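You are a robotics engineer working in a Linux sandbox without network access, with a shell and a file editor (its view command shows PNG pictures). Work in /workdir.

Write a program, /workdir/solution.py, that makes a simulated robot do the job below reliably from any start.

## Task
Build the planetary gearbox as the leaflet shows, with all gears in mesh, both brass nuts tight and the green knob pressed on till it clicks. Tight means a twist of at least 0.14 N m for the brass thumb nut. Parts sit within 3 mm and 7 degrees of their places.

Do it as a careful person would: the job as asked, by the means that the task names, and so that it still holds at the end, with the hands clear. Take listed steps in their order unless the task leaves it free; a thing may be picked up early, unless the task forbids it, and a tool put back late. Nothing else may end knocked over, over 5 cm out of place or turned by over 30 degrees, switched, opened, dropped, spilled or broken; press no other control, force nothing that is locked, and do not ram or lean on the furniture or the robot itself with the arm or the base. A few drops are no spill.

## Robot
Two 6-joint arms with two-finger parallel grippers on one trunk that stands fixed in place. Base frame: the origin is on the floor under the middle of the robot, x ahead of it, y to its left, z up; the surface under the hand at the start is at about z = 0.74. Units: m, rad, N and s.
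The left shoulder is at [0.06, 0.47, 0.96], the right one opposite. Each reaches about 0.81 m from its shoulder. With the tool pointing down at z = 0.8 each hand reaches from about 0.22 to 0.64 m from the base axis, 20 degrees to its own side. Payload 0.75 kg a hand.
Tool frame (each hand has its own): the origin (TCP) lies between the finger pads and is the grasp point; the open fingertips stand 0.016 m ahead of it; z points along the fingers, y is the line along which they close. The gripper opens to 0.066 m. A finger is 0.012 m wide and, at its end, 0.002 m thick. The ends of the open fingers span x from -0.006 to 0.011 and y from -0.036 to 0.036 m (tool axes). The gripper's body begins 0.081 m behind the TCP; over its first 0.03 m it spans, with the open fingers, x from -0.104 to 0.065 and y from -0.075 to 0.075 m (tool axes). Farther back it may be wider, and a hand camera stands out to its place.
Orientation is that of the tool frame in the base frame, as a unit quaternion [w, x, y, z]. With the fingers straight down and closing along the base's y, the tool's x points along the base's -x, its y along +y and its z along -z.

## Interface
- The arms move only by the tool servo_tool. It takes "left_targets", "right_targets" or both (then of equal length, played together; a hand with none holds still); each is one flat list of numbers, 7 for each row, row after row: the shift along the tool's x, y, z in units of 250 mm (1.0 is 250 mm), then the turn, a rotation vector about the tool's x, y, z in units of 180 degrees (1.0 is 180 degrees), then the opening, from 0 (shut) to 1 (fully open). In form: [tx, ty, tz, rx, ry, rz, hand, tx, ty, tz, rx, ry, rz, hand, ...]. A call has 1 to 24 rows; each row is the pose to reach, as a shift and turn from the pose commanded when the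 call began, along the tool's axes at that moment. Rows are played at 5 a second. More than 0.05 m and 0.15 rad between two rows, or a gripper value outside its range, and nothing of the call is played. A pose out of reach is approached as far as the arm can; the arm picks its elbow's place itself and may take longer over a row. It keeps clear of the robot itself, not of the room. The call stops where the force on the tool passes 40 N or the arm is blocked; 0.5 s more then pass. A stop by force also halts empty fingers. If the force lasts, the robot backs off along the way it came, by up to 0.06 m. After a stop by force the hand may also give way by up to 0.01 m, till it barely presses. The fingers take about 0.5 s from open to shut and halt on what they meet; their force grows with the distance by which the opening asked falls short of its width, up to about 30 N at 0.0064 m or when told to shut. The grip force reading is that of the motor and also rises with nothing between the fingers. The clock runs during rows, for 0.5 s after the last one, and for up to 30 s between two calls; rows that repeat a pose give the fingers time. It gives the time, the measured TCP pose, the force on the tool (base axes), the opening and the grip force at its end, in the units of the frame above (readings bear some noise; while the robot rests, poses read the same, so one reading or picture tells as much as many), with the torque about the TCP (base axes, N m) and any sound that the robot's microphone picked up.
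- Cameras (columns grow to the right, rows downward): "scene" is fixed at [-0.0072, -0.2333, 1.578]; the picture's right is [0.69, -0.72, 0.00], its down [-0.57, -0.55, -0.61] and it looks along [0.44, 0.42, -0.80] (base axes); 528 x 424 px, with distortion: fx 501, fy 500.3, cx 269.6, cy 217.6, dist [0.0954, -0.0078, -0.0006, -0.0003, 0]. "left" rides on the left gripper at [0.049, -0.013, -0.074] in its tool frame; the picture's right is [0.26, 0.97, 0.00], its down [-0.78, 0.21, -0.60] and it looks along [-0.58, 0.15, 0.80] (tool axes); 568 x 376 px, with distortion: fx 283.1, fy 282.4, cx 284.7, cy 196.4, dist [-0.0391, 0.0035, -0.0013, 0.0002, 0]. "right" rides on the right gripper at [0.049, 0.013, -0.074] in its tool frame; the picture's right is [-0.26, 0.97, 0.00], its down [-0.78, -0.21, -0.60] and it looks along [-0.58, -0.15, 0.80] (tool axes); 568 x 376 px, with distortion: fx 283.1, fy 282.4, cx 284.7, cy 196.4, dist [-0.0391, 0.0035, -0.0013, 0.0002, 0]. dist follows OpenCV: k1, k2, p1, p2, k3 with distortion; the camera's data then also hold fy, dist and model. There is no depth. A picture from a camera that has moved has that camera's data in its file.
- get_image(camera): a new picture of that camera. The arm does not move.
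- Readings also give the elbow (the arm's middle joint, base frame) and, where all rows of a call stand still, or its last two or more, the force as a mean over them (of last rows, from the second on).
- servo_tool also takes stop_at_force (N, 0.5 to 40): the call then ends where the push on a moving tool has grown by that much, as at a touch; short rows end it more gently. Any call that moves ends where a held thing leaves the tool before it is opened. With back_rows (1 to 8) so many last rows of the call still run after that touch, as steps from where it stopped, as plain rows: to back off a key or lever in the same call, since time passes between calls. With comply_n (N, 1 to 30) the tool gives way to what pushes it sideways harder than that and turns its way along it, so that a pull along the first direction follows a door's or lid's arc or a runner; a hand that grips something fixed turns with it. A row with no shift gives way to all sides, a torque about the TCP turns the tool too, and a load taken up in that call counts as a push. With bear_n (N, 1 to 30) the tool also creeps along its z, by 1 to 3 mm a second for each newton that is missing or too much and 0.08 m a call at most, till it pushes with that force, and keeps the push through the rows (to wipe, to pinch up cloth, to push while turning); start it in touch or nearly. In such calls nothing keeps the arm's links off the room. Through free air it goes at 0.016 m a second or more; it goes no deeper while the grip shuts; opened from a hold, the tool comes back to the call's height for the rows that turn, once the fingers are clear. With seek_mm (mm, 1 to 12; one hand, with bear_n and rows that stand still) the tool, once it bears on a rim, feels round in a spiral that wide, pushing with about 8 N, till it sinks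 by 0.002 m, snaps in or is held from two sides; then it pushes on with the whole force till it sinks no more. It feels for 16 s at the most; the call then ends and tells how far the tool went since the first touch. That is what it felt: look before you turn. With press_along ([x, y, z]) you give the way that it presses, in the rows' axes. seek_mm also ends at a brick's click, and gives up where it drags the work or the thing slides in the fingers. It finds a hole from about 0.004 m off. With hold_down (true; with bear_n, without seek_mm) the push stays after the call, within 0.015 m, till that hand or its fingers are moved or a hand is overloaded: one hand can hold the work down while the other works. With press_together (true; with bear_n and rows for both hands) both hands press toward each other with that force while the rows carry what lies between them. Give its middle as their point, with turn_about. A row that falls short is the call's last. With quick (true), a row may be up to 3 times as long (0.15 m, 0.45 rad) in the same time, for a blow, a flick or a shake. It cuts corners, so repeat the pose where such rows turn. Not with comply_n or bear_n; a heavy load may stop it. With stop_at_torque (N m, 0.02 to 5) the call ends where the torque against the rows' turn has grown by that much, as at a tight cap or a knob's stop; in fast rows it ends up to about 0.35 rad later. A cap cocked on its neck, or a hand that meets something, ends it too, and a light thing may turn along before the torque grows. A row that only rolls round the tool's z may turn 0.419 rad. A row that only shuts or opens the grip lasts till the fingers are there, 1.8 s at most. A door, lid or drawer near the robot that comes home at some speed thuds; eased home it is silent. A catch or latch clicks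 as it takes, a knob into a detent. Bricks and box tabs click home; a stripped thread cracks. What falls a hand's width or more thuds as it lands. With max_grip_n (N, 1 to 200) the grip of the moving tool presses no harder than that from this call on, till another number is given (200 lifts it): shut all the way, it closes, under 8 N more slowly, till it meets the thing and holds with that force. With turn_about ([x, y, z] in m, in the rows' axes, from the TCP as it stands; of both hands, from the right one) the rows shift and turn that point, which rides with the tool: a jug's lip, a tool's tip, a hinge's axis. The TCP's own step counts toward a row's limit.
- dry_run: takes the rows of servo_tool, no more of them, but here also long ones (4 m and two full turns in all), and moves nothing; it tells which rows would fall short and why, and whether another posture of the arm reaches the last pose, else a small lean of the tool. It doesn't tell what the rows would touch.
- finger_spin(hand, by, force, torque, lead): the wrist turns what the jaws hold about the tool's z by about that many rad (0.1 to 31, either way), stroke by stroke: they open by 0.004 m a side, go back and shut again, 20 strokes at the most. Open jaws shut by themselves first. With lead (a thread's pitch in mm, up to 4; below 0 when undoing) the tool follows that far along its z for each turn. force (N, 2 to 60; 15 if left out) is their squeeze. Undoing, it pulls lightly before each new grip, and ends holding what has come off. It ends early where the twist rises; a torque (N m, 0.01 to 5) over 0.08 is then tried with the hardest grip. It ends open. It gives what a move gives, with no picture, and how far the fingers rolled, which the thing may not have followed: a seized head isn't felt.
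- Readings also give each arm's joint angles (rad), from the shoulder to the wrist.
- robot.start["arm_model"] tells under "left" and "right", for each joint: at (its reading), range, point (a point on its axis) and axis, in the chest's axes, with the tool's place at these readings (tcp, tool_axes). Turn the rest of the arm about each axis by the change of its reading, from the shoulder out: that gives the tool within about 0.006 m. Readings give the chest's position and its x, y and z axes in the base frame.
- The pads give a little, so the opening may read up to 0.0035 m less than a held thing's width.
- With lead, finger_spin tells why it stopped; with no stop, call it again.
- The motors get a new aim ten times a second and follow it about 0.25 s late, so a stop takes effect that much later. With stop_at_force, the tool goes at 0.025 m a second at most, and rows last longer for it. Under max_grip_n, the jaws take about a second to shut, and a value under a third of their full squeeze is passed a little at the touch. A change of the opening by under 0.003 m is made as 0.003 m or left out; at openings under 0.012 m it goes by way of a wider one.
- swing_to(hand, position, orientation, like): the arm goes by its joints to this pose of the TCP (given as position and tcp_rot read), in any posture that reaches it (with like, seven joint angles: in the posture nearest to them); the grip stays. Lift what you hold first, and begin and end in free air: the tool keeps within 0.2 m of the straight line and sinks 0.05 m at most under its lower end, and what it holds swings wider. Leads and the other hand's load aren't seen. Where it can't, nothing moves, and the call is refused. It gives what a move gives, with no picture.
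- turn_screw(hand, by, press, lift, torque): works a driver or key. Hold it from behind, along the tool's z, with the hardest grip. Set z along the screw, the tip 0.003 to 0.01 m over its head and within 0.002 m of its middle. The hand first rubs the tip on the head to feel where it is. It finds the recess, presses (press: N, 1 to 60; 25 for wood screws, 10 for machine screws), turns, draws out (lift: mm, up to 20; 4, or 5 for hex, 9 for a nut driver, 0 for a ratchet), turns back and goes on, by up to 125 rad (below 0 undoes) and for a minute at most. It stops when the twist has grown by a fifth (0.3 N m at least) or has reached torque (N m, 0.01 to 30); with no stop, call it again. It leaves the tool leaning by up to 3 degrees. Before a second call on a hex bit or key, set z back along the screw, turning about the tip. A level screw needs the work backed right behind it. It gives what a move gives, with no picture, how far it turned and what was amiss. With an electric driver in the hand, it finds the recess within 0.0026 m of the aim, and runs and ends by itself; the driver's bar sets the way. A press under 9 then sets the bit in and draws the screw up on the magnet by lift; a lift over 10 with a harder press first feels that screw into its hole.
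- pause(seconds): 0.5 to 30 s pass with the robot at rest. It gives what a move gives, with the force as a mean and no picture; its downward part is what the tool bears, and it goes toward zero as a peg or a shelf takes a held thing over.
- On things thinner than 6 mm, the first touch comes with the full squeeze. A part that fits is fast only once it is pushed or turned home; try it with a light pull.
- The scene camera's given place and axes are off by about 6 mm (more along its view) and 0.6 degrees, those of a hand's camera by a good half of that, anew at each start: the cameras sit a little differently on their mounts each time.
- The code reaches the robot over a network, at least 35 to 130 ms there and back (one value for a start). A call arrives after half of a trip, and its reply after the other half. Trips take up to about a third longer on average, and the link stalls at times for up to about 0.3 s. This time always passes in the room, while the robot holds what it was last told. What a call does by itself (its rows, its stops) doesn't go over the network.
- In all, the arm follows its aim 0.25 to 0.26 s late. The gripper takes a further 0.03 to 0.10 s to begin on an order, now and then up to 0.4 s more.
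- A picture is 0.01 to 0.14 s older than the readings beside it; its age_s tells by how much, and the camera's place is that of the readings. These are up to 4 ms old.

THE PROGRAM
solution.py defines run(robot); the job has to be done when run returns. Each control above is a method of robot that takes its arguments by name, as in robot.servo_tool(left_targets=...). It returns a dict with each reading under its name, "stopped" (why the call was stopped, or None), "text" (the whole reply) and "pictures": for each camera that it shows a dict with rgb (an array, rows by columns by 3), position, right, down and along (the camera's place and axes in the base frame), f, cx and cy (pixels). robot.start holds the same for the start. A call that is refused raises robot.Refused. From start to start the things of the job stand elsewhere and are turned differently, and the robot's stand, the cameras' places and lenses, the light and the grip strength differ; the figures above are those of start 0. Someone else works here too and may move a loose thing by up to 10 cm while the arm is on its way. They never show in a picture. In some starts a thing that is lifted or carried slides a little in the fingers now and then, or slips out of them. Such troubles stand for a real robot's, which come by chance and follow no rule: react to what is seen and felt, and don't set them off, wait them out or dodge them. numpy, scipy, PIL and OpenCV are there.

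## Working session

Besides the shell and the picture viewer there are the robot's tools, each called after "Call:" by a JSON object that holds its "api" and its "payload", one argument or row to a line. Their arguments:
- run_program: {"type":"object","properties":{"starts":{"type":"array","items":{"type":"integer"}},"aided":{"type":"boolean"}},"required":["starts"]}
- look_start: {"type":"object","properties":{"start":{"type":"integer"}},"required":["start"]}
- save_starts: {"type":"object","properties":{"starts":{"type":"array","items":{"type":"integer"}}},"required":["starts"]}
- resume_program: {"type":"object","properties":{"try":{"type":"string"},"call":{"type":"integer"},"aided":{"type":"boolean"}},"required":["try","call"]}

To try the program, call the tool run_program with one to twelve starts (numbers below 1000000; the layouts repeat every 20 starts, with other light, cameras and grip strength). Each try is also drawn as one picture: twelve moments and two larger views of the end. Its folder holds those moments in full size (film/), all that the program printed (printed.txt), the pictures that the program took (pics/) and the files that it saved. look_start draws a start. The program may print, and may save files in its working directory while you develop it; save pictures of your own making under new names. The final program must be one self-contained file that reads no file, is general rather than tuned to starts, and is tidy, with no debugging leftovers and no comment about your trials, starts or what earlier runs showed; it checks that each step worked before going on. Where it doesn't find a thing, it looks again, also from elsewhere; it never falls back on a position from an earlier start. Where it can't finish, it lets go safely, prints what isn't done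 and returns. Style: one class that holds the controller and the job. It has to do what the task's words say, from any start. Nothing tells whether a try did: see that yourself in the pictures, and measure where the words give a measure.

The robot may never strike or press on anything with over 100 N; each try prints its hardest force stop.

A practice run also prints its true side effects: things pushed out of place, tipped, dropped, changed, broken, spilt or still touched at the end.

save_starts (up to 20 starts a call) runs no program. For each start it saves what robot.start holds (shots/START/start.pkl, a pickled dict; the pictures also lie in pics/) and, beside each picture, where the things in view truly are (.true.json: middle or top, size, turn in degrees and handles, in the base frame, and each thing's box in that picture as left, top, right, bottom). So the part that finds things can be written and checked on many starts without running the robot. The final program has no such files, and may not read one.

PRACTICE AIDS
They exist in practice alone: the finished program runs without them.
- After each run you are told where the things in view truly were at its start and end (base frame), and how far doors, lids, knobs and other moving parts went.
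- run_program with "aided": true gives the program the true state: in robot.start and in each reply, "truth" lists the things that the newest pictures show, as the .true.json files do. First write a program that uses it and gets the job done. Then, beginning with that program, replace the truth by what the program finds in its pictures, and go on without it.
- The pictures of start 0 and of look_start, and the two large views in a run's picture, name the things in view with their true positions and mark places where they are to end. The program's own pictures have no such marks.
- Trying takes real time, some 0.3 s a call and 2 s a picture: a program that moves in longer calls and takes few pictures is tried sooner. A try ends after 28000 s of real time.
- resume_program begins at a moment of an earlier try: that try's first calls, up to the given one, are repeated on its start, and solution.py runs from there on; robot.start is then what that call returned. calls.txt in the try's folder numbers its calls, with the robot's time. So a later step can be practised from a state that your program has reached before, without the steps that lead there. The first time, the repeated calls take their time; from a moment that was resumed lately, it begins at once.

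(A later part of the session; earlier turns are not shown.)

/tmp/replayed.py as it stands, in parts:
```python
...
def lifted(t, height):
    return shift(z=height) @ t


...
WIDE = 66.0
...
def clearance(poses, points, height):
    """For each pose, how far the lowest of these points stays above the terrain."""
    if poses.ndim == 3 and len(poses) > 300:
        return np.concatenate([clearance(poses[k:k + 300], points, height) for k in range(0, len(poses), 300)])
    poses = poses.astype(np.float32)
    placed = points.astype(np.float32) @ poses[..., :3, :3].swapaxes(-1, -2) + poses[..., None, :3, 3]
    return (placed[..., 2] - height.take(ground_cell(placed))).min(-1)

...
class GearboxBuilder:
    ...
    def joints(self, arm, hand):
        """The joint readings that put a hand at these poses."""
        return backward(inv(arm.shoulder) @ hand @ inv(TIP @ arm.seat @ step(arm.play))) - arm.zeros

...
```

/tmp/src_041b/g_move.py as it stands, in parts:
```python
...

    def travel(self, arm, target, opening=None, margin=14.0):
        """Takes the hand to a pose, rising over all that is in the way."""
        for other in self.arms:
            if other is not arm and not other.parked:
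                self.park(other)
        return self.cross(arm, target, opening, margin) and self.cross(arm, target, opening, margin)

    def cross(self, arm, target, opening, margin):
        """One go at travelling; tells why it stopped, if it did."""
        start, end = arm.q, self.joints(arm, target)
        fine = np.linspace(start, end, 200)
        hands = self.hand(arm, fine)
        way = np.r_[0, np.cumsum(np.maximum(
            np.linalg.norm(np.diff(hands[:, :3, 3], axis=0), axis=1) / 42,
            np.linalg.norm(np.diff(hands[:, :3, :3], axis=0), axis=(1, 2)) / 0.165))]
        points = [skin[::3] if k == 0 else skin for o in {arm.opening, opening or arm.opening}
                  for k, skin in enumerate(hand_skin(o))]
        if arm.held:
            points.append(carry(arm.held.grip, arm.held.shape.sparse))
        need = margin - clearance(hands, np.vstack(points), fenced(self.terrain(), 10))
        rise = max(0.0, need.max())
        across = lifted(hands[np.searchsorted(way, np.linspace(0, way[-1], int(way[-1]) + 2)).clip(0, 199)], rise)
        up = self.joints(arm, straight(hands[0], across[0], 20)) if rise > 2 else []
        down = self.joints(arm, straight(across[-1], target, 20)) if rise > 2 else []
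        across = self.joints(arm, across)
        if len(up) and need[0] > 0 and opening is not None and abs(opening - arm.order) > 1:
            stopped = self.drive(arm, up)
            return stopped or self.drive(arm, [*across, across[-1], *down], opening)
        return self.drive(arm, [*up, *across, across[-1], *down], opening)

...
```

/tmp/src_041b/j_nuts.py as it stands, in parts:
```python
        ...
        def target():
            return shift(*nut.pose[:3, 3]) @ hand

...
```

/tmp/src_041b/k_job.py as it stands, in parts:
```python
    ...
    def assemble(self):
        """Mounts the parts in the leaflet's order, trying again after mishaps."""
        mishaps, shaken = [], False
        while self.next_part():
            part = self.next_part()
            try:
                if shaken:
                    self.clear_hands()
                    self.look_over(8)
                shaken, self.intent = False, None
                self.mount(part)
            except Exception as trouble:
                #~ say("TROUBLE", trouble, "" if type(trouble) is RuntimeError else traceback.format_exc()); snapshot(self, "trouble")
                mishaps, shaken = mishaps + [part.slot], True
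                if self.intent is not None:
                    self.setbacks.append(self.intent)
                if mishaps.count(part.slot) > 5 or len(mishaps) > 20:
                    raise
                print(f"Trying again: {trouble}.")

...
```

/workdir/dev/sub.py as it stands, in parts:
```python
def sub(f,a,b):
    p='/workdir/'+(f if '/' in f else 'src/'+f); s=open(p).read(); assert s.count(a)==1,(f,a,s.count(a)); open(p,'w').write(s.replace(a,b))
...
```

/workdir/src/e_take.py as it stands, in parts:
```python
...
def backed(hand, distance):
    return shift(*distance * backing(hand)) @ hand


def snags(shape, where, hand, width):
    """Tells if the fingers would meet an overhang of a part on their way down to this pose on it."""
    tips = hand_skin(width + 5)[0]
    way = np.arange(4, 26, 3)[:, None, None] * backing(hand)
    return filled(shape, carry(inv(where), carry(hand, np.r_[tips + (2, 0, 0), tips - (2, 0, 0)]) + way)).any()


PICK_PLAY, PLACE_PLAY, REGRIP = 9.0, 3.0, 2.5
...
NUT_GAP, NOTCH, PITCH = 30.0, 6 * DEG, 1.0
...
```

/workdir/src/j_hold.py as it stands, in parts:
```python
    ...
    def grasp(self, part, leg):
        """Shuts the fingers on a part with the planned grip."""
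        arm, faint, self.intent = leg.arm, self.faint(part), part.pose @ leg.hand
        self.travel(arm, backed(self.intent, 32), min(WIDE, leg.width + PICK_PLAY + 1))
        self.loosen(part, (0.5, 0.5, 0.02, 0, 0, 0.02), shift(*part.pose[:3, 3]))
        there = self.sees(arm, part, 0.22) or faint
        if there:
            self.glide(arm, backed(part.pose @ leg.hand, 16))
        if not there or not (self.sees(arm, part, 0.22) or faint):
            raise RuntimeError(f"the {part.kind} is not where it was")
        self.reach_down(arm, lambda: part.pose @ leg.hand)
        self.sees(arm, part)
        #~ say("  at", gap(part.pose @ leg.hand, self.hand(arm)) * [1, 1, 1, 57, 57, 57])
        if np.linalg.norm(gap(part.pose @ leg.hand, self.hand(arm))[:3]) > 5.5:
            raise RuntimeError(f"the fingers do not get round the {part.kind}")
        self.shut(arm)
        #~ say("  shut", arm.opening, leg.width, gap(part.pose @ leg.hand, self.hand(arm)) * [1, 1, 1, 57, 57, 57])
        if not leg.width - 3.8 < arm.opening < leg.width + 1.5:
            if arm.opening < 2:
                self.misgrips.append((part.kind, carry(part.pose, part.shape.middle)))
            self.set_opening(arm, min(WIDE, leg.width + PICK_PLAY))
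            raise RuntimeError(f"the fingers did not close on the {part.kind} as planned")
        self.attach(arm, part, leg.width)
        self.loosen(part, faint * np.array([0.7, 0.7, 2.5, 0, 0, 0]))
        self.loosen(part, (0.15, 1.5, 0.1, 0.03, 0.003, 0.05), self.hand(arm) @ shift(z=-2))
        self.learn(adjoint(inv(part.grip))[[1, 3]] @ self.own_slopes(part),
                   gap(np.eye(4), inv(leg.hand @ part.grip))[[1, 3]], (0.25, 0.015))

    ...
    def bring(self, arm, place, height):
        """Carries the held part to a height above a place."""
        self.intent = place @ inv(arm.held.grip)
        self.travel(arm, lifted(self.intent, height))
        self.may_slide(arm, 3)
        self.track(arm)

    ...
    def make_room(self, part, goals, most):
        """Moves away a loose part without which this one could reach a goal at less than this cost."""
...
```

```bash
cd /workdir; awk '/== cover/{f=1} f{print; n++} /SNAP cover/{exit}' runs/041_start146/said.txt | grep -v " sees " | cut -c1-150 | head -150
```

```text
[647] == cover right 35.00 8.71 False [0.61 0.61 9.77]
[653]    reach [ 0.38 -0.6 ] 7.04 -0.03
[654]    reach [1.42 0.75] -0.51 0.51
[655]    reach [1.06 0.51] -0.85 -0.64
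[656]   at [-1.29 -0.14  0.1  -0.15 -0.22 -0.22]
[657]   shut 24.90 26.20 [-0.96 -0.16  0.11 -0.15 -0.22 -0.22]
[659]   regain 0.32 0.42 0.59 0.59 [-2.1  -1.75  1.    2.09 -3.62 -1.88]
[659]   grip 24.90 [ 2.5   0.11  3.02 -0.31 -0.09 -0.32]
[659]   place 6.33 False [ -42. -156.    1.] 34.91
[662]    reach [-1.34  0.02] 6.48 -0.04
[663]    reach [-0.38 -0.68] 5.54 -0.48
[664]    reach [ 1.18 -0.6 ] 1.72 0.39
[665]    reach [0.52 0.41] 0.22 0.43
[673]   inspect cover [0.67 0.69 0.12] err [0.3 0.  0.2] true [ -43. -156.    6.] tilt 0/0
[673] == cover left 30.00 3.07 True [ 0.53 -0.53  9.7 ]
[680]    reach [ 1.33 -0.41] 3.34 0.69
[681]    reach [-1.03  1.29] 4.34 1.42
[682]    reach [-0.08  0.  ] -1.05 -1.34
[683]   at [-0.52 -0.28  1.02  0.1   0.02  0.09]
[684]   shut 24.90 26.20 [-0.08  0.08 -0.14  0.24 -0.1  -0.04]
[686]   grip 24.90 [ 1.83 -0.05  0.87  0.28  0.55  0.47]
[686]   place 0.89 True [ 0.37 -0.17 41.01] 30.54
[686] SNAP held cover
[687] STOP left stopped in row 9 (left hand): the force on the tool passed its limit at 40 N (the readings [-0.84  1.02  0.67  0.14  0.95  2.5 ] []
[689] STOP left stopped in row 8 (left hand): the force on the tool passed its limit at 40 N (the readings [-0.83  0.99  0.62  0.11  1.02  2.41] []
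[692] STOP left out of reach [-0.65  0.76  1.15 -0.07  0.67  3.06] ['rm can: row 10 (row 10: joint 6 at its end (1 is at the shoulder); short by 0.007
[694]    in [14.46 52.21] 47.67 -11.70 tilt 3.28 F -3.43 0
[696]    in [11.54 39.14] 45.51 -9.78 tilt 2.33 F -4.10 0
[697] STOP left out of reach [-0.66  0.76  1.16  0.08  0.71  3.05] ['rm can: row 1 (row 1: joint 6 at its end (1 is at the shoulder); short by 0.007 m
[699] STOP left out of reach [-0.66  0.76  1.17  0.08  0.7   3.06] ['rm can: row 2 (row 2: joint 6 at its end (1 is at the shoulder); short by 0.009 m
[701]    in [10.05 32.54] 42.13 -8.78 tilt 5.03 F -1.23 0
[703]    in [ 6.34 19.64] 41.08 -6.23 tilt 11.28 F -1.47 0
[704] STOP left out of reach [-0.67  0.76  1.18  0.19  0.72  3.06] ['rm can: row 1 (row 1: joint 6 at its end (1 is at the shoulder); short by 0.014 m
[706] STOP left out of reach [-0.67  0.76  1.18  0.19  0.72  3.06] ['rm can: row 2 (row 2: joint 6 at its end (1 is at the shoulder); short by 0.009 m
[708]    in [ 5.83 20.32] 41.45 -6.17 tilt 11.15 F -2.53 0
[709] STOP left out of reach [-0.67  0.76  1.18  0.23  0.72  3.06] ['rm can: row 1 (row 1: joint 6 at its end (1 is at the shoulder); short by 0.007 m
[711] STOP left out of reach [-0.67  0.76  1.2   0.24  0.7   3.05] ['rm can: row 2 (row 2: joint 6 at its end (1 is at the shoulder); short by 0.007 m
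[713]    in [ 2.94 14.29] 38.61 -5.54 tilt 13.36 F -0.07 0
[714] STOP left out of reach [-0.67  0.76  1.21  0.32  0.71  3.05] ['rm can: row 3 (row 3: joint 6 at its end (1 is at the shoulder); short by 0.008 m
[715] TROUBLE the cover does not go in 
[715] SNAP trouble
[721]    reach [-1.71  0.76] 6.63 2.72
[722]    reach [-1.13  0.82] 5.46 2.83
[723]    reach [0.79 0.17] 2.20 2.11
[724]    reach [-0.11  0.25] 2.36 2.38
[725]    reach [ 1.11 -0.99] 0.65 2.35
[726]    reach [ 0.57 -0.6 ] -0.59 4.23
[737]   inspect cover [0.7  0.73 0.12] err [-0.2  0.2  0.4] true [  1. 221.   6.] tilt 0/0
[737] == cover left -15.00 0.88 True [ 0.64 -0.64  7.62]
[743]    reach [ 1.03 -0.73] 5.46 2.70
[744]    reach [ 1.8  -1.21] 1.09 1.13
[745]    reach [ 0.88 -0.34] -0.27 0.53
[746]   at [ 0.34  0.89 -0.17 -0.2   0.24  0.05]
[747]   shut 24.60 26.20 [-0.86  0.6  -0.81 -0.14  0.13  0.15]
[749]   grip 24.60 [-1.18 -0.18 -0.7  -0.05  0.43  0.8 ]
[749]   place 0.57 True [ 0.56 -0.91 41.02] -14.55
[749] SNAP held cover
[754]    in [ 1.19 -0.  ] 28.00 0.03 tilt 0.28 F -0.43 0
[756]    in [ 0.35 -0.01] 24.64 0.18 tilt 0.17 F 0.96 0
[758]    in [0.16 0.49] 23.94 0.24 tilt 0.04 F 1.40 0
[760]    in [-0.68  0.51] 22.37 0.09 tilt 0.27 F 1.10 0
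[762]    in [ 1.37 -0.71] 15.92 -0.23 tilt 0.90 F -1.07 0
[764]    in [-0.76  0.24] 16.27 -0.29 tilt 0.50 F 1.51 0
[766]    in [-0.91  0.67] 14.29 0.19 tilt 0.22 F 5.28 1
[768]    in [ 0.48 -0.44] 10.90 -0.08 tilt 0.42 F 0.85 0
[770]    in [-0.17  0.01] 10.07 -0.17 tilt 0.38 F 1.92 1
[772]    in [-0.02  0.01] 8.80 -0.26 tilt 0.38 F 2.22 2
[774]    in [ 0.26 -0.29] 6.87 -0.12 tilt 0.68 F 0.33 0
[776]    in [ 0.24 -0.25] 4.74 -0.22 tilt 0.95 F -0.46 0
[778]    in [-0.43  0.23] 4.03 -0.06 tilt 0.79 F 2.61 1
[780]    in [ 0.02 -0.09] -0.10 0.13 tilt 0.22 F 2.37 2
[780] SNAP in cover
[784]   left 0.31 0.32 0.18 err [-0.1 -0.1  0.8] true [ 0.  0. 44.] tilt 0/0
[784] SNAP cover
```

```bash
cd /workdir; grep -H "STOP" runs/03[5-9]*/said.txt runs/04*/said.txt | grep -v "torque\|held thing" | sed -e 's/runs\///; s/\/said.txt//; s/stopped in //; s/the force on the tool passed its limit at 40 N (the readings/F40/' | cut -c1-150 | grep F40
```

```text
035_start110:[1307] STOP left row 5 (left hand): F40 [-0.64  0.88  0.96 -0.24  1.33 -1.31] []
036_start101:[883] STOP left row 4 (left hand): F40 [-0.49  0.96  1.11 -1.23  0.73 -1.6 ] []
036_start101:[885] STOP left row 5 (left hand): F40 [-0.49  0.95  1.11 -1.19  0.74 -1.6 ] []
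036_start101:[929] STOP left row 5 (left hand): F40 [-0.79  1.01  0.78  0.35  0.93  2.52] []
036_start101:[931] STOP left row 6 (left hand): F40 [-0.76  1.    0.79  0.25  0.92  2.58] []
036_start101:[1015] STOP left row 7 (left hand): F40 [-0.72  1.07  0.69  0.02  0.83  2.66] []
036_start101:[1032] STOP left row 5 (left hand): F40 [-0.71  1.07  0.69 -0.04  0.83  2.68] []
036_start101:[1058] STOP left row 5 (left hand): F40 [-0.7   1.02  0.68 -0.04  0.87  2.46] []
036_start112:[110] STOP left row 5 (left hand): F40 [-0.83  1.14  0.44 -0.16  1.32 -2.83] []
036_start112:[115] STOP left row 4 (left hand): F40 [-0.83  1.11  0.38 -0.15  1.35 -2.83] []
036_start112:[132] STOP left row 3 (left hand): F40 [-0.83  1.15  0.45 -0.15  1.28 -2.82] []
036_start112:[135] STOP left row 3 (left hand): F40 [-0.83  1.14  0.41 -0.15  1.31 -2.83] []
036_start112:[138] STOP left row 3 (left hand): F40 [-0.83  1.12  0.4  -0.15  1.33 -2.83] []
036_start112:[141] STOP left row 6 (left hand): F40 [-0.83  1.15  0.46 -0.16  1.32 -2.83] []
036_start112:[144] STOP left row 3 (left hand): F40 [-0.83  1.14  0.45 -0.15  1.3  -2.82] []
036_start112:[147] STOP left row 3 (left hand): F40 [-0.83  1.14  0.44 -0.15  1.31 -2.82] []
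036_start112:[150] STOP left row 3 (left hand): F40 [-0.83  1.13  0.43 -0.15  1.31 -2.82] []
036_start112:[153] STOP left row 4 (left hand): F40 [-0.83  1.15  0.43 -0.16  1.31 -2.83] []
036_start112:[156] STOP left row 3 (left hand): F40 [-0.83  1.13  0.4  -0.16  1.34 -2.82] []
036_start112:[159] STOP left row 4 (left hand): F40 [-0.83  1.13  0.43 -0.16  1.32 -2.83] []
036_start112:[162] STOP left row 3 (left hand): F40 [-0.83  1.13  0.41 -0.16  1.34 -2.83] []
036_start112:[165] STOP left row 5 (left hand): F40 [-0.83  1.15  0.47 -0.15  1.31 -2.83] []
036_start112:[168] STOP left row 4 (left hand): F40 [-0.83  1.15  0.47 -0.15  1.29 -2.83] []
036_start112:[171] STOP left row 3 (left hand): F40 [-0.83  1.15  0.46 -0.15  1.29 -2.83] []
036_start112:[174] STOP left row 4 (left hand): F40 [-0.83  1.15  0.48 -0.15  1.27 -2.83] []
036_start112:[177] STOP left row 3 (left hand): F40 [-0.83  1.14  0.45 -0.15  1.28 -2.83] []
036_start112:[180] STOP left row 4 (left hand): F40 [-0.83  1.14  0.45 -0.15  1.29 -2.83] []
036_start112:[183] STOP left row 4 (left hand): F40 [-0.83  1.14  0.45 -0.16  1.3  -2.83] []
036_start112:[186] STOP left row 5 (left hand): F40 [-0.83  1.16  0.51 -0.16  1.28 -2.83] []
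036_start112:[189] STOP left row 3 (left hand): F40 [-0.83  1.16  0.49 -0.16  1.26 -2.82] []
036_start112:[192] STOP left row 3 (left hand): F40 [-0.83  1.15  0.47 -0.15  1.26 -2.83] []
036_start112:[195] STOP left row 4 (left hand): F40 [-0.83  1.15  0.46 -0.15  1.27 -2.82] []
036_start112:[198] STOP left row 3 (left hand): F40 [-0.83  1.15  0.46 -0.15  1.28 -2.83] []
036_start112:[201] STOP left row 3 (left hand): F40 [-0.83  1.14  0.44 -0.15  1.3  -2.82] ['rm can: row 2 (row 2: joint 2 at its end (1 is at the shou
036_start112:[204] STOP left row 4 (left hand): F40 [-0.83  1.15  0.46 -0.16  1.29 -2.83] []
036_start112:[207] STOP left row 4 (left hand): F40 [-0.83  1.15  0.48 -0.16  1.29 -2.83] []
036_start112:[210] STOP left row 3 (left hand): F40 [-0.83  1.15  0.47 -0.16  1.28 -2.83] []
036_start112:[213] STOP left row 3 (left hand): F40 [-0.83  1.15  0.48 -0.15  1.27 -2.83] ['rm can: row 2 (row 2: joint 2 at its end (1 is at the shou
036_start112:[216] STOP left row 3 (left hand): F40 [-0.83  1.14  0.47 -0.15  1.27 -2.83] []
036_start112:[219] STOP left row 3 (left hand): F40 [-0.83  1.16  0.51 -0.15  1.24 -2.82] ['rm can: row 2 (row 2: joint 2 at its end (1 is at the shou
036_start112:[222] STOP left row 3 (left hand): F40 [-0.83  1.17  0.52 -0.15  1.23 -2.81] ['rm can: row 2 (row 2: joint 2 at its end (1 is at the shou
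036_start112:[224] STOP left row 3 (left hand): F40 [-0.83  1.14  0.42 -0.15  1.29 -2.81] []
036_start112:[237] STOP left row 4 (left hand): F40 [-0.83  1.13  0.41 -0.15  1.3  -2.81] []
036_start112:[244] STOP left row 5 (left hand): F40 [-0.83  1.12  0.41 -0.15  1.3  -2.81] []
036_start112:[249] STOP left row 4 (left hand): F40 [-0.83  1.13  0.43 -0.16  1.31 -2.81] []
036_start112:[252] STOP left row 5 (left hand): F40 [-0.83  1.14  0.44 -0.15  1.3  -2.82] []
036_start112:[255] STOP left row 4 (left hand): F40 [-0.83  1.13  0.42 -0.15  1.31 -2.81] []
036_start112:[258] STOP left row 3 (left hand): F40 [-0.83  1.12  0.39 -0.15  1.32 -2.81] []
036_start112:[261] STOP left row 5 (left hand): F40 [-0.83  1.14  0.41 -0.15  1.33 -2.81] []
036_start112:[264] STOP left row 5 (left hand): F40 [-0.83  1.15  0.45 -0.15  1.32 -2.81] []
036_start112:[267] STOP left row 3 (left hand): F40 [-0.83  1.13  0.42 -0.15  1.32 -2.81] []
036_start112:[270] STOP left row 5 (left hand): F40 [-0.83  1.13  0.45 -0.15  1.31 -2.81] []
036_start112:[273] STOP left row 4 (left hand): F40 [-0.83  1.13  0.42 -0.15  1.31 -2.82] []
036_start112:[276] STOP left row 3 (left hand): F40 [-0.83  1.11  0.4  -0.15  1.32 -2.81] []
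036_start112:[279] STOP left row 5 (left hand): F40 [-0.83  1.14  0.44 -0.15  1.31 -2.81] []
036_start112:[282] STOP left row 4 (left hand): F40 [-0.83  1.14  0.46 -0.15  1.3  -2.81] []
036_start112:[285] STOP left row 3 (left hand): F40 [-0.83  1.14  0.43 -0.15  1.31 -2.81] []
036_start112:[288] STOP left row 3 (left hand): F40 [-0.83  1.14  0.41 -0.15  1.31 -2.81] []
036_start112:[291] STOP left row 4 (left hand): F40 [-0.83  1.13  0.4  -0.15  1.34 -2.81] []
036_start112:[294] STOP left row 4 (left hand): F40 [-0.83  1.12  0.38 -0.15  1.35 -2.82] []
036_start112:[299] STOP left row 2 (left hand): F40 [-0.83  1.16  0.48 -0.15  1.3  -2.82] []
036_start112:[302] STOP left row 3 (left hand): F40 [-0.83  1.15  0.47 -0.15  1.25 -2.81] []
036_start112:[305] STOP left row 4 (left hand): F40 [-0.83  1.14  0.45 -0.15  1.26 -2.81] []
036_start112:[308] STOP left row 4 (left hand): F40 [-0.83  1.16  0.46 -0.15  1.27 -2.81] []
036_start112:[311] STOP left row 3 (left hand): F40 [-0.83  1.16  0.45 -0.15  1.27 -2.81] []
036_start112:[314] STOP left row 3 (left hand): F40 [-0.83  1.15  0.44 -0.15  1.28 -2.81] []
036_start112:[317] STOP left row 4 (left hand): F40 [-0.83  1.14  0.45 -0.15  1.29 -2.81] []
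036_start112:[320] STOP left row 3 (left hand): F40 [-0.83  1.14  0.46 -0.15  1.29 -2.81] []
036_start112:[323] STOP left row 3 (left hand): F40 [-0.84  1.15  0.47 -0.14  1.28 -2.81] []
036_start112:[326] STOP left row 3 (left hand): F40 [-0.83  1.15  0.44 -0.14  1.29 -2.81] []
036_start112:[329] STOP left row 4 (left hand): F40 [-0.83  1.15  0.48 -0.15  1.28 -2.81] []
036_start112:[332] STOP left row 3 (left hand): F40 [-0.84  1.16  0.49 -0.15  1.26 -2.81] []
036_start112:[335] STOP left row 3 (left hand): F40 [-0.83  1.15  0.47 -0.15  1.27 -2.81] []
036_start112:[337] STOP left row 4 (left hand): F40 [-0.83  1.14  0.44 -0.15  1.28 -2.8 ] []
036_start112:[346] STOP left row 5 (left hand): F40 [-0.83  1.13  0.41 -0.15  1.32 -2.81] []
036_start112:[349] STOP left row 5 (left hand): F40 [-0.83  1.13  0.4  -0.15  1.35 -2.81] []
036_start112:[354] STOP left row 3 (left hand): F40 [-0.83  1.12  0.4  -0.15  1.34 -2.8 ] []
036_start112:[361] STOP left row 2 (left hand): F40 [-0.83  1.14  0.42 -0.15  1.33 -2.81] []
036_start112:[366] STOP left row 3 (left hand): F40 [-0.83  1.14  0.42 -0.15  1.31 -2.8 ] []
036_start112:[369] STOP left row 3 (left hand): F40 [-0.83  1.13  0.42 -0.15  1.31 -2.8 ] []
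036_start112:[372] STOP left row 5 (left hand): F40 [-0.83  1.14  0.42 -0.15  1.34 -2.81] []
036_start112:[375] STOP left row 5 (left hand): F40 [-0.83  1.12  0.4  -0.15  1.34 -2.8 ] []
036_start112:[378] STOP left row 6 (left hand): F40 [-0.83  1.15  0.43 -0.15  1.33 -2.8 ] []
036_start112:[381] STOP left row 3 (left hand): F40 [-0.83  1.12  0.41 -0.15  1.32 -2.8 ] []
036_start112:[384] STOP left row 4 (left hand): F40 [-0.83  1.13  0.39 -0.15  1.34 -2.8 ] []
036_start112:[387] STOP left row 6 (left hand): F40 [-0.83  1.14  0.45 -0.17  1.33 -2.8 ] []
036_start112:[390] STOP left row 3 (left hand): F40 [-0.83  1.12  0.41 -0.16  1.34 -2.8 ] []
036_start112:[393] STOP left row 4 (left hand): F40 [-0.83  1.13  0.4  -0.15  1.34 -2.81] []
036_start112:[396] STOP left row 5 (left hand): F40 [-0.83  1.14  0.46 -0.15  1.32 -2.8 ] []
036_start112:[399] STOP left row 3 (left hand): F40 [-0.83  1.14  0.44 -0.15  1.32 -2.8 ] []
036_start112:[402] STOP left row 4 (left hand): F40 [-0.83  1.13  0.42 -0.15  1.32 -2.8 ] []
036_start112:[405] STOP left row 4 (left hand): F40 [-0.83  1.14  0.44 -0.15  1.31 -2.8 ] []
036_start112:[408] STOP left row 3 (left hand): F40 [-0.83  1.14  0.41 -0.15  1.33 -2.8 ] []
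036_start112:[411] STOP left row 4 (left hand): F40 [-0.83  1.11  0.4  -0.15  1.34 -2.81] []
036_start112:[414] STOP left row 5 (left hand): F40 [-0.83  1.13  0.42 -0.16  1.34 -2.81] []
036_start112:[417] STOP left row 5 (left hand): F40 [-0.83  1.14  0.42 -0.16  1.34 -2.8 ] []
036_start112:[420] STOP left row 5 (left hand): F40 [-0.83  1.12  0.42 -0.15  1.33 -2.8 ] []
036_start112:[423] STOP left row 4 (left hand): F40 [-0.83  1.13  0.42 -0.15  1.34 -2.8 ] []
036_start112:[426] STOP left row 4 (left hand): F40 [-0.83  1.13  0.44 -0.15  1.32 -2.8 ] []
036_start112:[429] STOP left row 4 (left hand): F40 [-0.83  1.14  0.46 -0.15  1.31 -2.81] []
036_start112:[432] STOP left row 3 (left hand): F40 [-0.83  1.15  0.44 -0.15  1.31 -2.8 ] []
036_start112:[435] STOP left row 3 (left hand): F40 [-0.83  1.11  0.41 -0.15  1.32 -2.8 ] ['rm can: row 2 (row 2: joint 2 at its end (1 is at the shou
036_start112:[438] STOP left row 5 (left hand): F40 [-0.83  1.16  0.49 -0.16  1.29 -2.8 ] []
036_start112:[441] STOP left row 3 (left hand): F40 [-0.83  1.16  0.48 -0.16  1.29 -2.8 ] []
036_start112:[444] STOP left row 3 (left hand): F40 [-0.83  1.15  0.48 -0.16  1.28 -2.8 ] []
036_start112:[447] STOP left row 3 (left hand): F40 [-0.83  1.15  0.45 -0.16  1.29 -2.8 ] []
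036_start112:[450] STOP left row 3 (left hand): F40 [-0.83  1.13  0.44 -0.16  1.3  -2.8 ] ['rm can: row 2 (row 2: joint 2 at its end (1 is at the shou
036_start112:[452] STOP left row 4 (left hand): F40 [-0.83  1.11  0.37 -0.15  1.34 -2.81] []
039_start101:[583] STOP left row 3 (left hand): F40 [-0.74  1.06  0.76 -0.46  0.72  0.7 ] []
041_start146:[687] STOP left row 9 (left hand): F40 [-0.84  1.02  0.67  0.14  0.95  2.5 ] []
041_start146:[689] STOP left row 8 (left hand): F40 [-0.83  0.99  0.62  0.11  1.02  2.41] []
```

```bash
cd /workdir; cat src/j_nuts.py; sed -n 680,694p runs/041_start146/calls.txt | cut -c1-250; cat dev/t29.py
```

```text
    # ------------------------------------------------------------ screwing and pressing

    def easy_run(self, arm, hands, maps, bend):
        """The longest unbroken run of these hand poses that an arm can follow with ease, its elbow so much bent."""
        q = self.joints(arm, hands)
        smooth = np.r_[True, np.abs(np.diff(q, axis=0)).max(1) < 0.3]
        easy = (self.hand_costs(arm, hands, NUT_GAP, maps) < 2.4) & smooth & (q[:, 2] > bend)
        ends = np.flatnonzero(np.r_[True, ~easy, True])
        k = np.diff(ends).argmax()
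        return hands[ends[k]:ends[k + 1] - 1]

    def stroke_round(self, nut):
        """The arm with the longest clockwise stroke round a nut, and its hand poses about the origin.

        The straighter the elbow, the more the joints' friction reads as a force, which stops the arm.
        """
        centre, maps, strokes = shift(*self.home(nut)[:3, 3]), self.obstacles(nut), []
        for bend in (1.0, 0.9, 0.8):
            for arm in self.arms:
                for lean in np.r_[0, 15:46:5, -45:-14:5] * DEG:
                    #~ if FORCE_LEAN and abs(lean / DEG) < FORCE_LEAN: continue
                    hands = (shift(z=6.5 + 4 * abs(np.sin(lean))) @ about(2, -np.arange(110) * NOTCH)
                             @ DOWN @ turn(y=lean) @ shift(z=2))
                    run = inv(centre) @ self.easy_run(arm, centre @ hands, maps, bend)[:46]
                    strokes.append((len(run) - 6 * abs(lean), arm, run))
            arm, run = max(strokes, key=lambda stroke: stroke[0])[1:]
            if len(run) > 10:
                break
        if len(run) < 4:
            raise RuntimeError("no hand can turn the nut")
        return arm, run

    def leave(self, arm, nut):
        """Lifts the open fingers off a nut. It centres them first, as they would drag the work along."""
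        hand = self.hand(arm)
        off = carry(inv(hand), carry(nut.pose, nut.shape.middle))
        if abs(off[1]) > 2.5 and np.linalg.norm(off) < 22:
            self.glide(arm, hand @ shift(y=off[1]))
        self.glide(arm, backed(self.hand(arm), 25), 5)

    def straddle(self, arm, nut, hand):
        """Sets the open fingers round a nut, unless they stand there already; hand is from the nut."""
        def target():
            return shift(*nut.pose[:3, 3]) @ hand

        self.jostle()
        off = gap(target(), self.hand(arm))
        if np.linalg.norm(off[:3]) > 6 or np.linalg.norm(off[3:]) > 0.1:
            self.leave(arm, nut)
            self.travel(arm, backed(target(), 22), NUT_GAP)
        self.sees(arm, nut)
        off = self.hand(arm)[:3, 3] - target()[:3, 3]
        if np.hypot(*off[:2]) > 1.8 or not -1.5 < off[2] < 2.2:
            self.reach_down(arm, target)

    def stroke(self, arm, nut, hands, **options):
        """Grips a nut, turns it along these hand poses, lets go and turns back; tells if the torque stopped it."""
        self.straddle(arm, nut, hands[0])
        self.shut(arm)
        if abs(arm.opening - 19.4) > 2:
            self.set_opening(arm, NUT_GAP)
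            raise RuntimeError("the fingers did not close on the nut")
        centre, start = carry(nut.pose, (0, 0, 8)), self.hand(arm)
        to_wrist = unit(carry(arm.shoulder @ forward(arm.q + arm.zeros), (0, 0, -WRIST)) - centre)
        axis = to_wrist if to_wrist[2] > np.cos(3 * DEG) else UP
        path = np.array([shift(*centre - UP * (PITCH * angle / (2 * np.pi) + 0.8 * min(angle, 1))) @ turn(*-angle * axis)
                         @ shift(*-centre) @ start for angle in NOTCH * np.arange(len(hands))])

        def reached():
            return np.argmin([np.linalg.norm(gap(hand, self.hand(arm))[3:]) for hand in path])

        stopped = self.drive(arm, self.joints(arm, path[1:]), free=False, **options)
        height, advance = gap(self.home(nut), nut.pose)[2], PITCH * reached() * NOTCH / (2 * np.pi)
        #~ say("  stroke", reached() * 6, (stopped or "")[-75:-60], arm.opening, arm.twist, round(arm.force), (self.hand(arm)[:3, 3] - path[reached(), :3, 3]).round(1), nut.left, height, nut_truth(self, nut))
        self.set_opening(arm, NUT_GAP, 2)
        for _ in range(3):
            if not self.drive(arm, self.joints(arm, path[reached()::-1])):
                break
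        nut.left = max(nut.left, height + 0.8 if height > 2 else 0) - advance
        nut.pose = lifted(nut.pose, -np.clip(height, 0, advance))
        self.loosen(nut, (0, 0, 0.1 + 0.4 * advance, 0, 0, 0))
        return "torque" in (stopped or "")

    def screw_down(self, nut):
        """Runs a nut down its stud and pulls it up till the pads slip, which takes more than the twist asked for.

        An upright hand feels the twist. A leaning one cannot, beside the friction of its joints;
        it goes by the nut's height and gives it more turns than its thread holds, the last in short strokes.
        """
        arm, hands = self.stroke_round(nut)
        upright = tilt(hands[0] @ DOWN) < 0.01
        #~ say("== screw", arm.name, len(hands) * 6 - 6, lean(hands[0]), self.joints(arm, shift(*nut.pose[:3, 3]) @ hands)[:, 2].min())
        self.travel(arm, backed(shift(*nut.pose[:3, 3]) @ hands[0], 22), NUT_GAP)
        for count in range(int(12 * 60 / (len(hands) - 1)) + 18):
            nut.idling = count * (len(hands) - 1) > 3.5 * 60 and nut.left > THREAD - 1
            if nut.left <= 0 or nut.idling:
                break
            if not upright:
                self.stroke(arm, nut, hands[:max(10, int((nut.left - SPARE - 0.2) * 60))])
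            elif self.stroke(arm, nut, hands, stop_at_torque=SNUG):
                self.stroke(arm, nut, hands[:7])
                if self.stroke(arm, nut, hands[:7], stop_at_torque=TIGHT):
                    nut.left = 0
        for _ in range(3 * (upright and nut.left <= 0)):
            self.stroke(arm, nut, hands[:7])
        self.leave(arm, nut)
        if nut.left > 0:
            raise RuntimeError("the nut does not go down")

    def press_on(self, arm):
        """Presses the held knob down ever harder, till it clicks; the shoulder presses, the rest stays put."""
        start = arm.q.copy()
        for _ in range(12):
            if self.clicked or self.pressure(arm) > 28:
                break
            arm.fine = arm.fine + np.where(np.arange(6) == 1, 0.009, 0.4 * (start - arm.q))
            if self.finish(arm, [arm.fine], arm.q):
                break
            #~ say("  press", self.pressure(arm), self.clicked)
680 1151.2 s servo_tool
681 1152.8 s servo_tool
682 1154.7 s servo_tool
683 1154.7 s get_image
684 1156.0 s servo_tool
685 1158.7 s servo_tool
686 1158.7 s get_image
687 1161.2 s servo_tool
688 1161.9 s swing_to
689 1164.0 s servo_tool
690 1164.8 s swing_to
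691 1164.8 s get_image
692 1167.8 s servo_tool
693 1168.6 s swing_to
694 1168.7 s get_image
# raw calls of a run: t29.py RUN FROM TO
import sys,glob,pickle,numpy as np
np.set_printoptions(precision=1,suppress=True,linewidth=200)
T=pickle.load(open(glob.glob(f'/workdir/runs/{sys.argv[1]}*')[0]+'/tape.pkl','rb'))
for i in range(int(sys.argv[2]),int(sys.argv[3])+1):
    n,k,r=T['log'][i-1]
    if isinstance(r,str): print(i,n,r); continue
    tr=[(t['name'].split()[-1][:4],(1000*np.array(t['centre'])).round().tolist(),t['yaw'],t['tilt']) for t in r.get('truth') or [] if any(w in t['name'] for w in sys.argv[4:])]
    if n=='get_image': print(i,n,tr); continue
    a='left' if 'left_targets' in k or k.get('hand')=='left' else 'right'
    rows=np.reshape(k.get(a+'_targets',[]),(-1,7))
    print(i,n,a,len(rows),{x:y for x,y in k.items() if 'targets' not in x and n=='servo_tool'},'pos',1000*np.array(r[a+'_position']),'F',r[a+'_contact_force'],'T',r[a+'_wrist_torque'],'w',r[a+'_width'],'o',rows[-1,6].round(2) if len(rows) else '',tr)
    if r['stopped']: print('    ',r['stopped'][:600])
```

```bash
cd /workdir; grep -n "travel(" src/*.py | cut -c1-140; PYTHONPATH=dev:$PYTHONPATH python - <<'EOF'
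from sub import *
sub('g_move.py','''        """Takes the hand to a pose, rising over all that is in the way."""''','''        """Takes the hand to a pose, rising over all that is in the way; tells if it got near.

        The joints' friction may read as a force that stops the arm; it then goes on more slowly.
        """''')
sub('g_move.py','''        return self.cross(arm, target, opening, margin) and self.cross(arm, target, opening, margin)

    def cross(self, arm, target, opening, margin):''','''        for attempt in range(5):
            stopped = self.cross(arm, target, opening, 1 + 0.5 * attempt)
            if not stopped or attempt and "force" not in stopped:
                break
        return np.abs(arm.q - self.joints(arm, target)).max() < 0.4

    def cross(self, arm, target, opening, slowness):''')
sub('g_move.py','''def travel(self, arm, target, opening=None, margin=14.0):''','''def travel(self, arm, target, opening=None):''')
sub('g_move.py','''        way = np.r_[0, np.cumsum(np.maximum(''','''        way = slowness * np.r_[0, np.cumsum(np.maximum(''')
sub('g_move.py','''need = margin - clearance(''','''need = 14 - clearance(''')
sub('j_hold.py','''        self.travel(arm, backed(self.intent, 32), min(WIDE, leg.width + PICK_PLAY + 1))
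''','''        if not self.travel(arm, backed(self.intent, 32), min(WIDE, leg.width + PICK_PLAY + 1)):
            raise RuntimeError(f"the hand does not get to the {part.kind}")
''')
sub('j_hold.py','''        self.travel(arm, lifted(self.intent, height))
''','''        if not self.travel(arm, lifted(self.intent, height)):
            raise RuntimeError(f"the hand does not get the {arm.held.kind} to its place")
''')
sub('j_nuts.py','''            self.travel(arm, backed(target(), 22), NUT_GAP)
''','''            if not self.travel(arm, backed(target(), 22), NUT_GAP):
                raise RuntimeError("the hand does not get to the nut")
''')
sub('k_job.py','mishaps.count(part.slot) > 5 or len(mishaps) > 20','mishaps.count(part.slot) > 7 or len(mishaps) > 25')
EOF
cat dev/hooks.py dev/e_all.py dev/e_drop.py dev/build.py
```

```text
src/g_move.py:93:    def travel(self, arm, target, opening=None, margin=14.0):
src/g_move.py:130:        self.travel(arm, arm.shoulder @ self.parking(arm) @ TIP, None if arm.held else WIDE)
src/h_look.py:106:        self.travel(arm, self.viewpoint(arm, (0, 40 * arm.side, 0), 270)[0], 22)
src/h_look.py:137:            self.travel(arm, self.viewpoint(arm, (x, y * arm.side, 0), distance)[0], WIDE)
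src/i_find.py:29:                self.travel(arm, where, WIDE)
src/j_hold.py:67:        self.travel(arm, backed(self.intent, 32), min(WIDE, leg.width + PICK_PLAY + 1))
src/j_hold.py:111:        self.travel(arm, lifted(self.intent, height))
src/j_nuts.py:51:            self.travel(arm, backed(target(), 22), NUT_GAP)
src/j_nuts.py:94:        self.travel(arm, backed(shift(*nut.pose[:3, 3]) @ hands[0], 22), NUT_GAP)
import pickle,time,traceback,base64,copy
np.set_printoptions(precision=2,suppress=True,linewidth=200)
class Views(list):
    def append(s,v):
        if OFFLINE: list.append(s,v)
TRACE=[];VIEWS=Views();SAID=[];SNAP=None;SNAPS=[];OFFLINE=False
def say(*a):
    line=f'[{len(TAPE.log)}] '+' '.join('%.2f'%x if isinstance(x,float) else str(x) for x in a); SAID.append(line)
    if OFFLINE: print(line)
    else: open('said.txt','a').write(line+'\n')
def strip(r):
    r=dict(r); r['pictures']={c:{k:v for k,v in p.items() if k!='rgb'} for c,p in r.get('pictures',{}).items()}; return r
class Tape:
    def __init__(s,robot): s.r=robot; s.start=robot.start; s.Refused=robot.Refused; s.log=[]; s.truth=robot.start.get('truth')
    def __getattr__(s,name):
        def call(**k):
            try: r=getattr(s.r,name)(**k)
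            except s.Refused as e:
                s.log.append((name,k,str(e))); say('REFUSED',name,str(e)[:300]); raise
            s.log.append((name,k,strip(r)))
            if r.get('truth'): s.truth=r['truth']
            return r
        return call
def snapshot(b,tag):
    say('SNAP',tag)
    d=dict(spread=b.spread.copy(),arms=[{k:copy.deepcopy(v) for k,v in vars(a).items() if k!='held'} for a in b.arms],
           parts=[{k:(v.name if k=='arm' and v else v.slot if k=='parent' and v else copy.deepcopy(v)) for k,v in vars(p).items() if k!='shape'} for p in [b.housing]+b.parts])
    SNAPS.append((len(TAPE.log),tag,d))
    if tag=='trouble': dump()
def dump():
    if not OFFLINE: pickle.dump(dict(start=strip(TAPE.start),log=TAPE.log,trace=TRACE,snaps=SNAPS,snap=SNAP),open('tape.pkl','wb'))
def restore(b,d):
    b.spread=d['spread'].copy(); b.overview=[]; b.take_stock=lambda:None
    for a,x in zip(b.arms,d['arms']): vars(a).update(copy.deepcopy(x)); a.held=None
    for p,x in zip([b.housing]+b.parts,d['parts']):
        vars(p).update(copy.deepcopy(x))
        if p.parent: p.parent=([b.housing]+b.parts)[(p.parent-42)//6]
        if 'left' not in x: p.left=THREAD
        if 'missed' not in x: p.missed=p.searches=0
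        if 'idling' not in x: p.idling=False
        if 'pushed' not in x: p.pushed=False
        if 'done' not in x: p.done=bool(p.parent)
        if p.pose is not None: p.shape=shape_at(b.shapes,p.kind,p.pose)
        if p.arm: p.arm=[a for a in b.arms if a.name==p.arm][0]; p.arm.held=p; p.shape=b.shapes[p.kind]
def run(robot):
    global TAPE,B
    TAPE=Tape(robot); t=time.process_time()
    try:
        B=GearboxBuilder(TAPE)
        if SNAP: restore(B,pickle.loads(base64.b64decode(SNAP)))
        experiment(B)
    except Exception: 
        say(traceback.format_exc()); print(traceback.format_exc()[-150:])
    import resource; print('calls',len(TAPE.log),'cpu',round(time.process_time()-t),'MB',resource.getrusage(resource.RUSAGE_SELF).ru_maxrss//1024)
    dump()
NAME={'bearing':'bearing','carrier':'carrier','axle':'axle','planet':'planet gear','ring':'ring gear','sun':'sun','cover':'cover','nut':'nut','knob':'knob','housing':'housing'}
def truths(kind,truth=None):
    T=truth or TAPE.truth or []; O=[t for t in list(T)+list(TAPE.start.get('truth') or []) if 'board' in t['name']]
    if not O: return []
    return [dict(t,at=1000*(np.array(t['centre'])-[*O[0]['centre'][:2],.752])) for t in T if NAME[kind] in t['name']]
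def err(b,part):
    T=truths(part.kind)
    if not T: return ''
    m=carry(part.pose,b.shapes[part.kind].middle); t=min(T,key=lambda t:np.linalg.norm(t['at']-m))
    return f"err {(m-t['at']).round(1)} true {t['at'].round(0)} tilt {tilt(part.pose)/DEG:.0f}/{t['tilt']:.0f}"
def cheat(b,V):
    T=[]
    for l in [TAPE.start]+[l[2] for l in TAPE.log]:
        for t in l.get('truth') or []:
            if not any(u['name']==t['name'] and np.linalg.norm(np.subtract(u['centre'],t['centre']))<.004 for u in T): T.append(t)
    for kind in CUES:
        for p,t in zip([p for p in b.parts if p.kind==kind],truths(kind,T)):
            sc,w=best_pose(kind,b.shapes,(1,*t['at'][:2],int(kind=='axle' and 45<t['tilt']<135)),V,b.scene(),b.terrain())
            if kind in('ring','cover') and t['tilt']<3: w=shift(*t['at'][:2],t['at'][2]-b.shapes[kind].middle[2])@turn(z=(t['yaw']+90)*DEG)
            b.put(p,w,(1.5,1.5,1.5,.08,.08,.08)); b.rest(p); say(kind,sc,w[:3,3],tilt(p.pose)/DEG)
def lean(h): return np.arctan2(h[2,0],-h[2,2])/DEG
FORCE_LEAN=0
def nut_truth(b,p):
    T=truths(p.kind)
    if not T: return ''
    t=min(T,key=lambda t:np.linalg.norm(t['at']-p.pose[:3,3])); return f"true {t['at'].round(0)} yaw {t['yaw']} tilt {t['tilt']}"
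def experiment(b): b.build()
import random
def experiment(b):
    rng=random.Random(int(b.robot.start['left_position'][0]*1e4)+int(b.robot.start['right_position'][1]*1e5))
    victims=rng.sample(range(14),4); say('VICTIMS',[KIT[v] for v in sorted(victims)])
    bring,armed=b.bring,[]
    real=TAPE.__getattr__('servo_tool')
    def servo_tool(**k):
        if armed:
            width=armed.pop(); name=[n for n in k if n.endswith('targets')][0]
            rows=np.reshape(k[name],(-1,7)); n=len(rows)
            i=rng.randrange(0,max(1,n-3))
            rows[i:i+3,6]=min(1,(width+7)/WIDE); k[name]=rows.ravel().tolist(); say('DROP at row',i,'of',n)
            real(**k); rest=np.zeros((4,7)); return real(**{name:rest.ravel().tolist()})
        return real(**k)
    TAPE.servo_tool=servo_tool
    def dropping(arm,place,height):
        v=b.parts.index(arm.held) if False else [p is arm.held for p in b.parts].index(True)
        if v in victims and all(o.parked for o in b.arms if o is not arm):
            victims.remove(v); armed.append(arm.held.width)
        bring(arm,place,height)
    b.bring=dropping
    real_screw=b.screw_down
    def quick_screw(nut):
        say('skip screwing')
    b.screw_down=quick_screw
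    b.build()
"""build.py final | build.py dev EXPERIMENT.py [snapshot.pkl]"""
import sys,glob,re,base64
src=''.join(open(f).read() for f in sorted(glob.glob('/workdir/src/[a-z]_*.py')))
if sys.argv[1]=='final':
    out=re.sub(r'(?m)^ *#~ .*\n','',src)
else:
    out=re.sub(r'(?m)^( *)#~ ',r'\1',src)+'\n\n'+open('/workdir/dev/hooks.py').read()+'\n'+open(sys.argv[2]).read()
    if len(sys.argv)>3: out+='\nSNAP=%r\n'%base64.b64encode(open(sys.argv[3],'rb').read())
open('/workdir/solution.py','w').write(out); compile(out,'solution.py','exec'); print(len(out.splitlines()),'lines')
```

```bash
cd /workdir; python dev/build.py dev dev/e_all.py; cp -r src /tmp/src_042
```

```text
2459 lines
```

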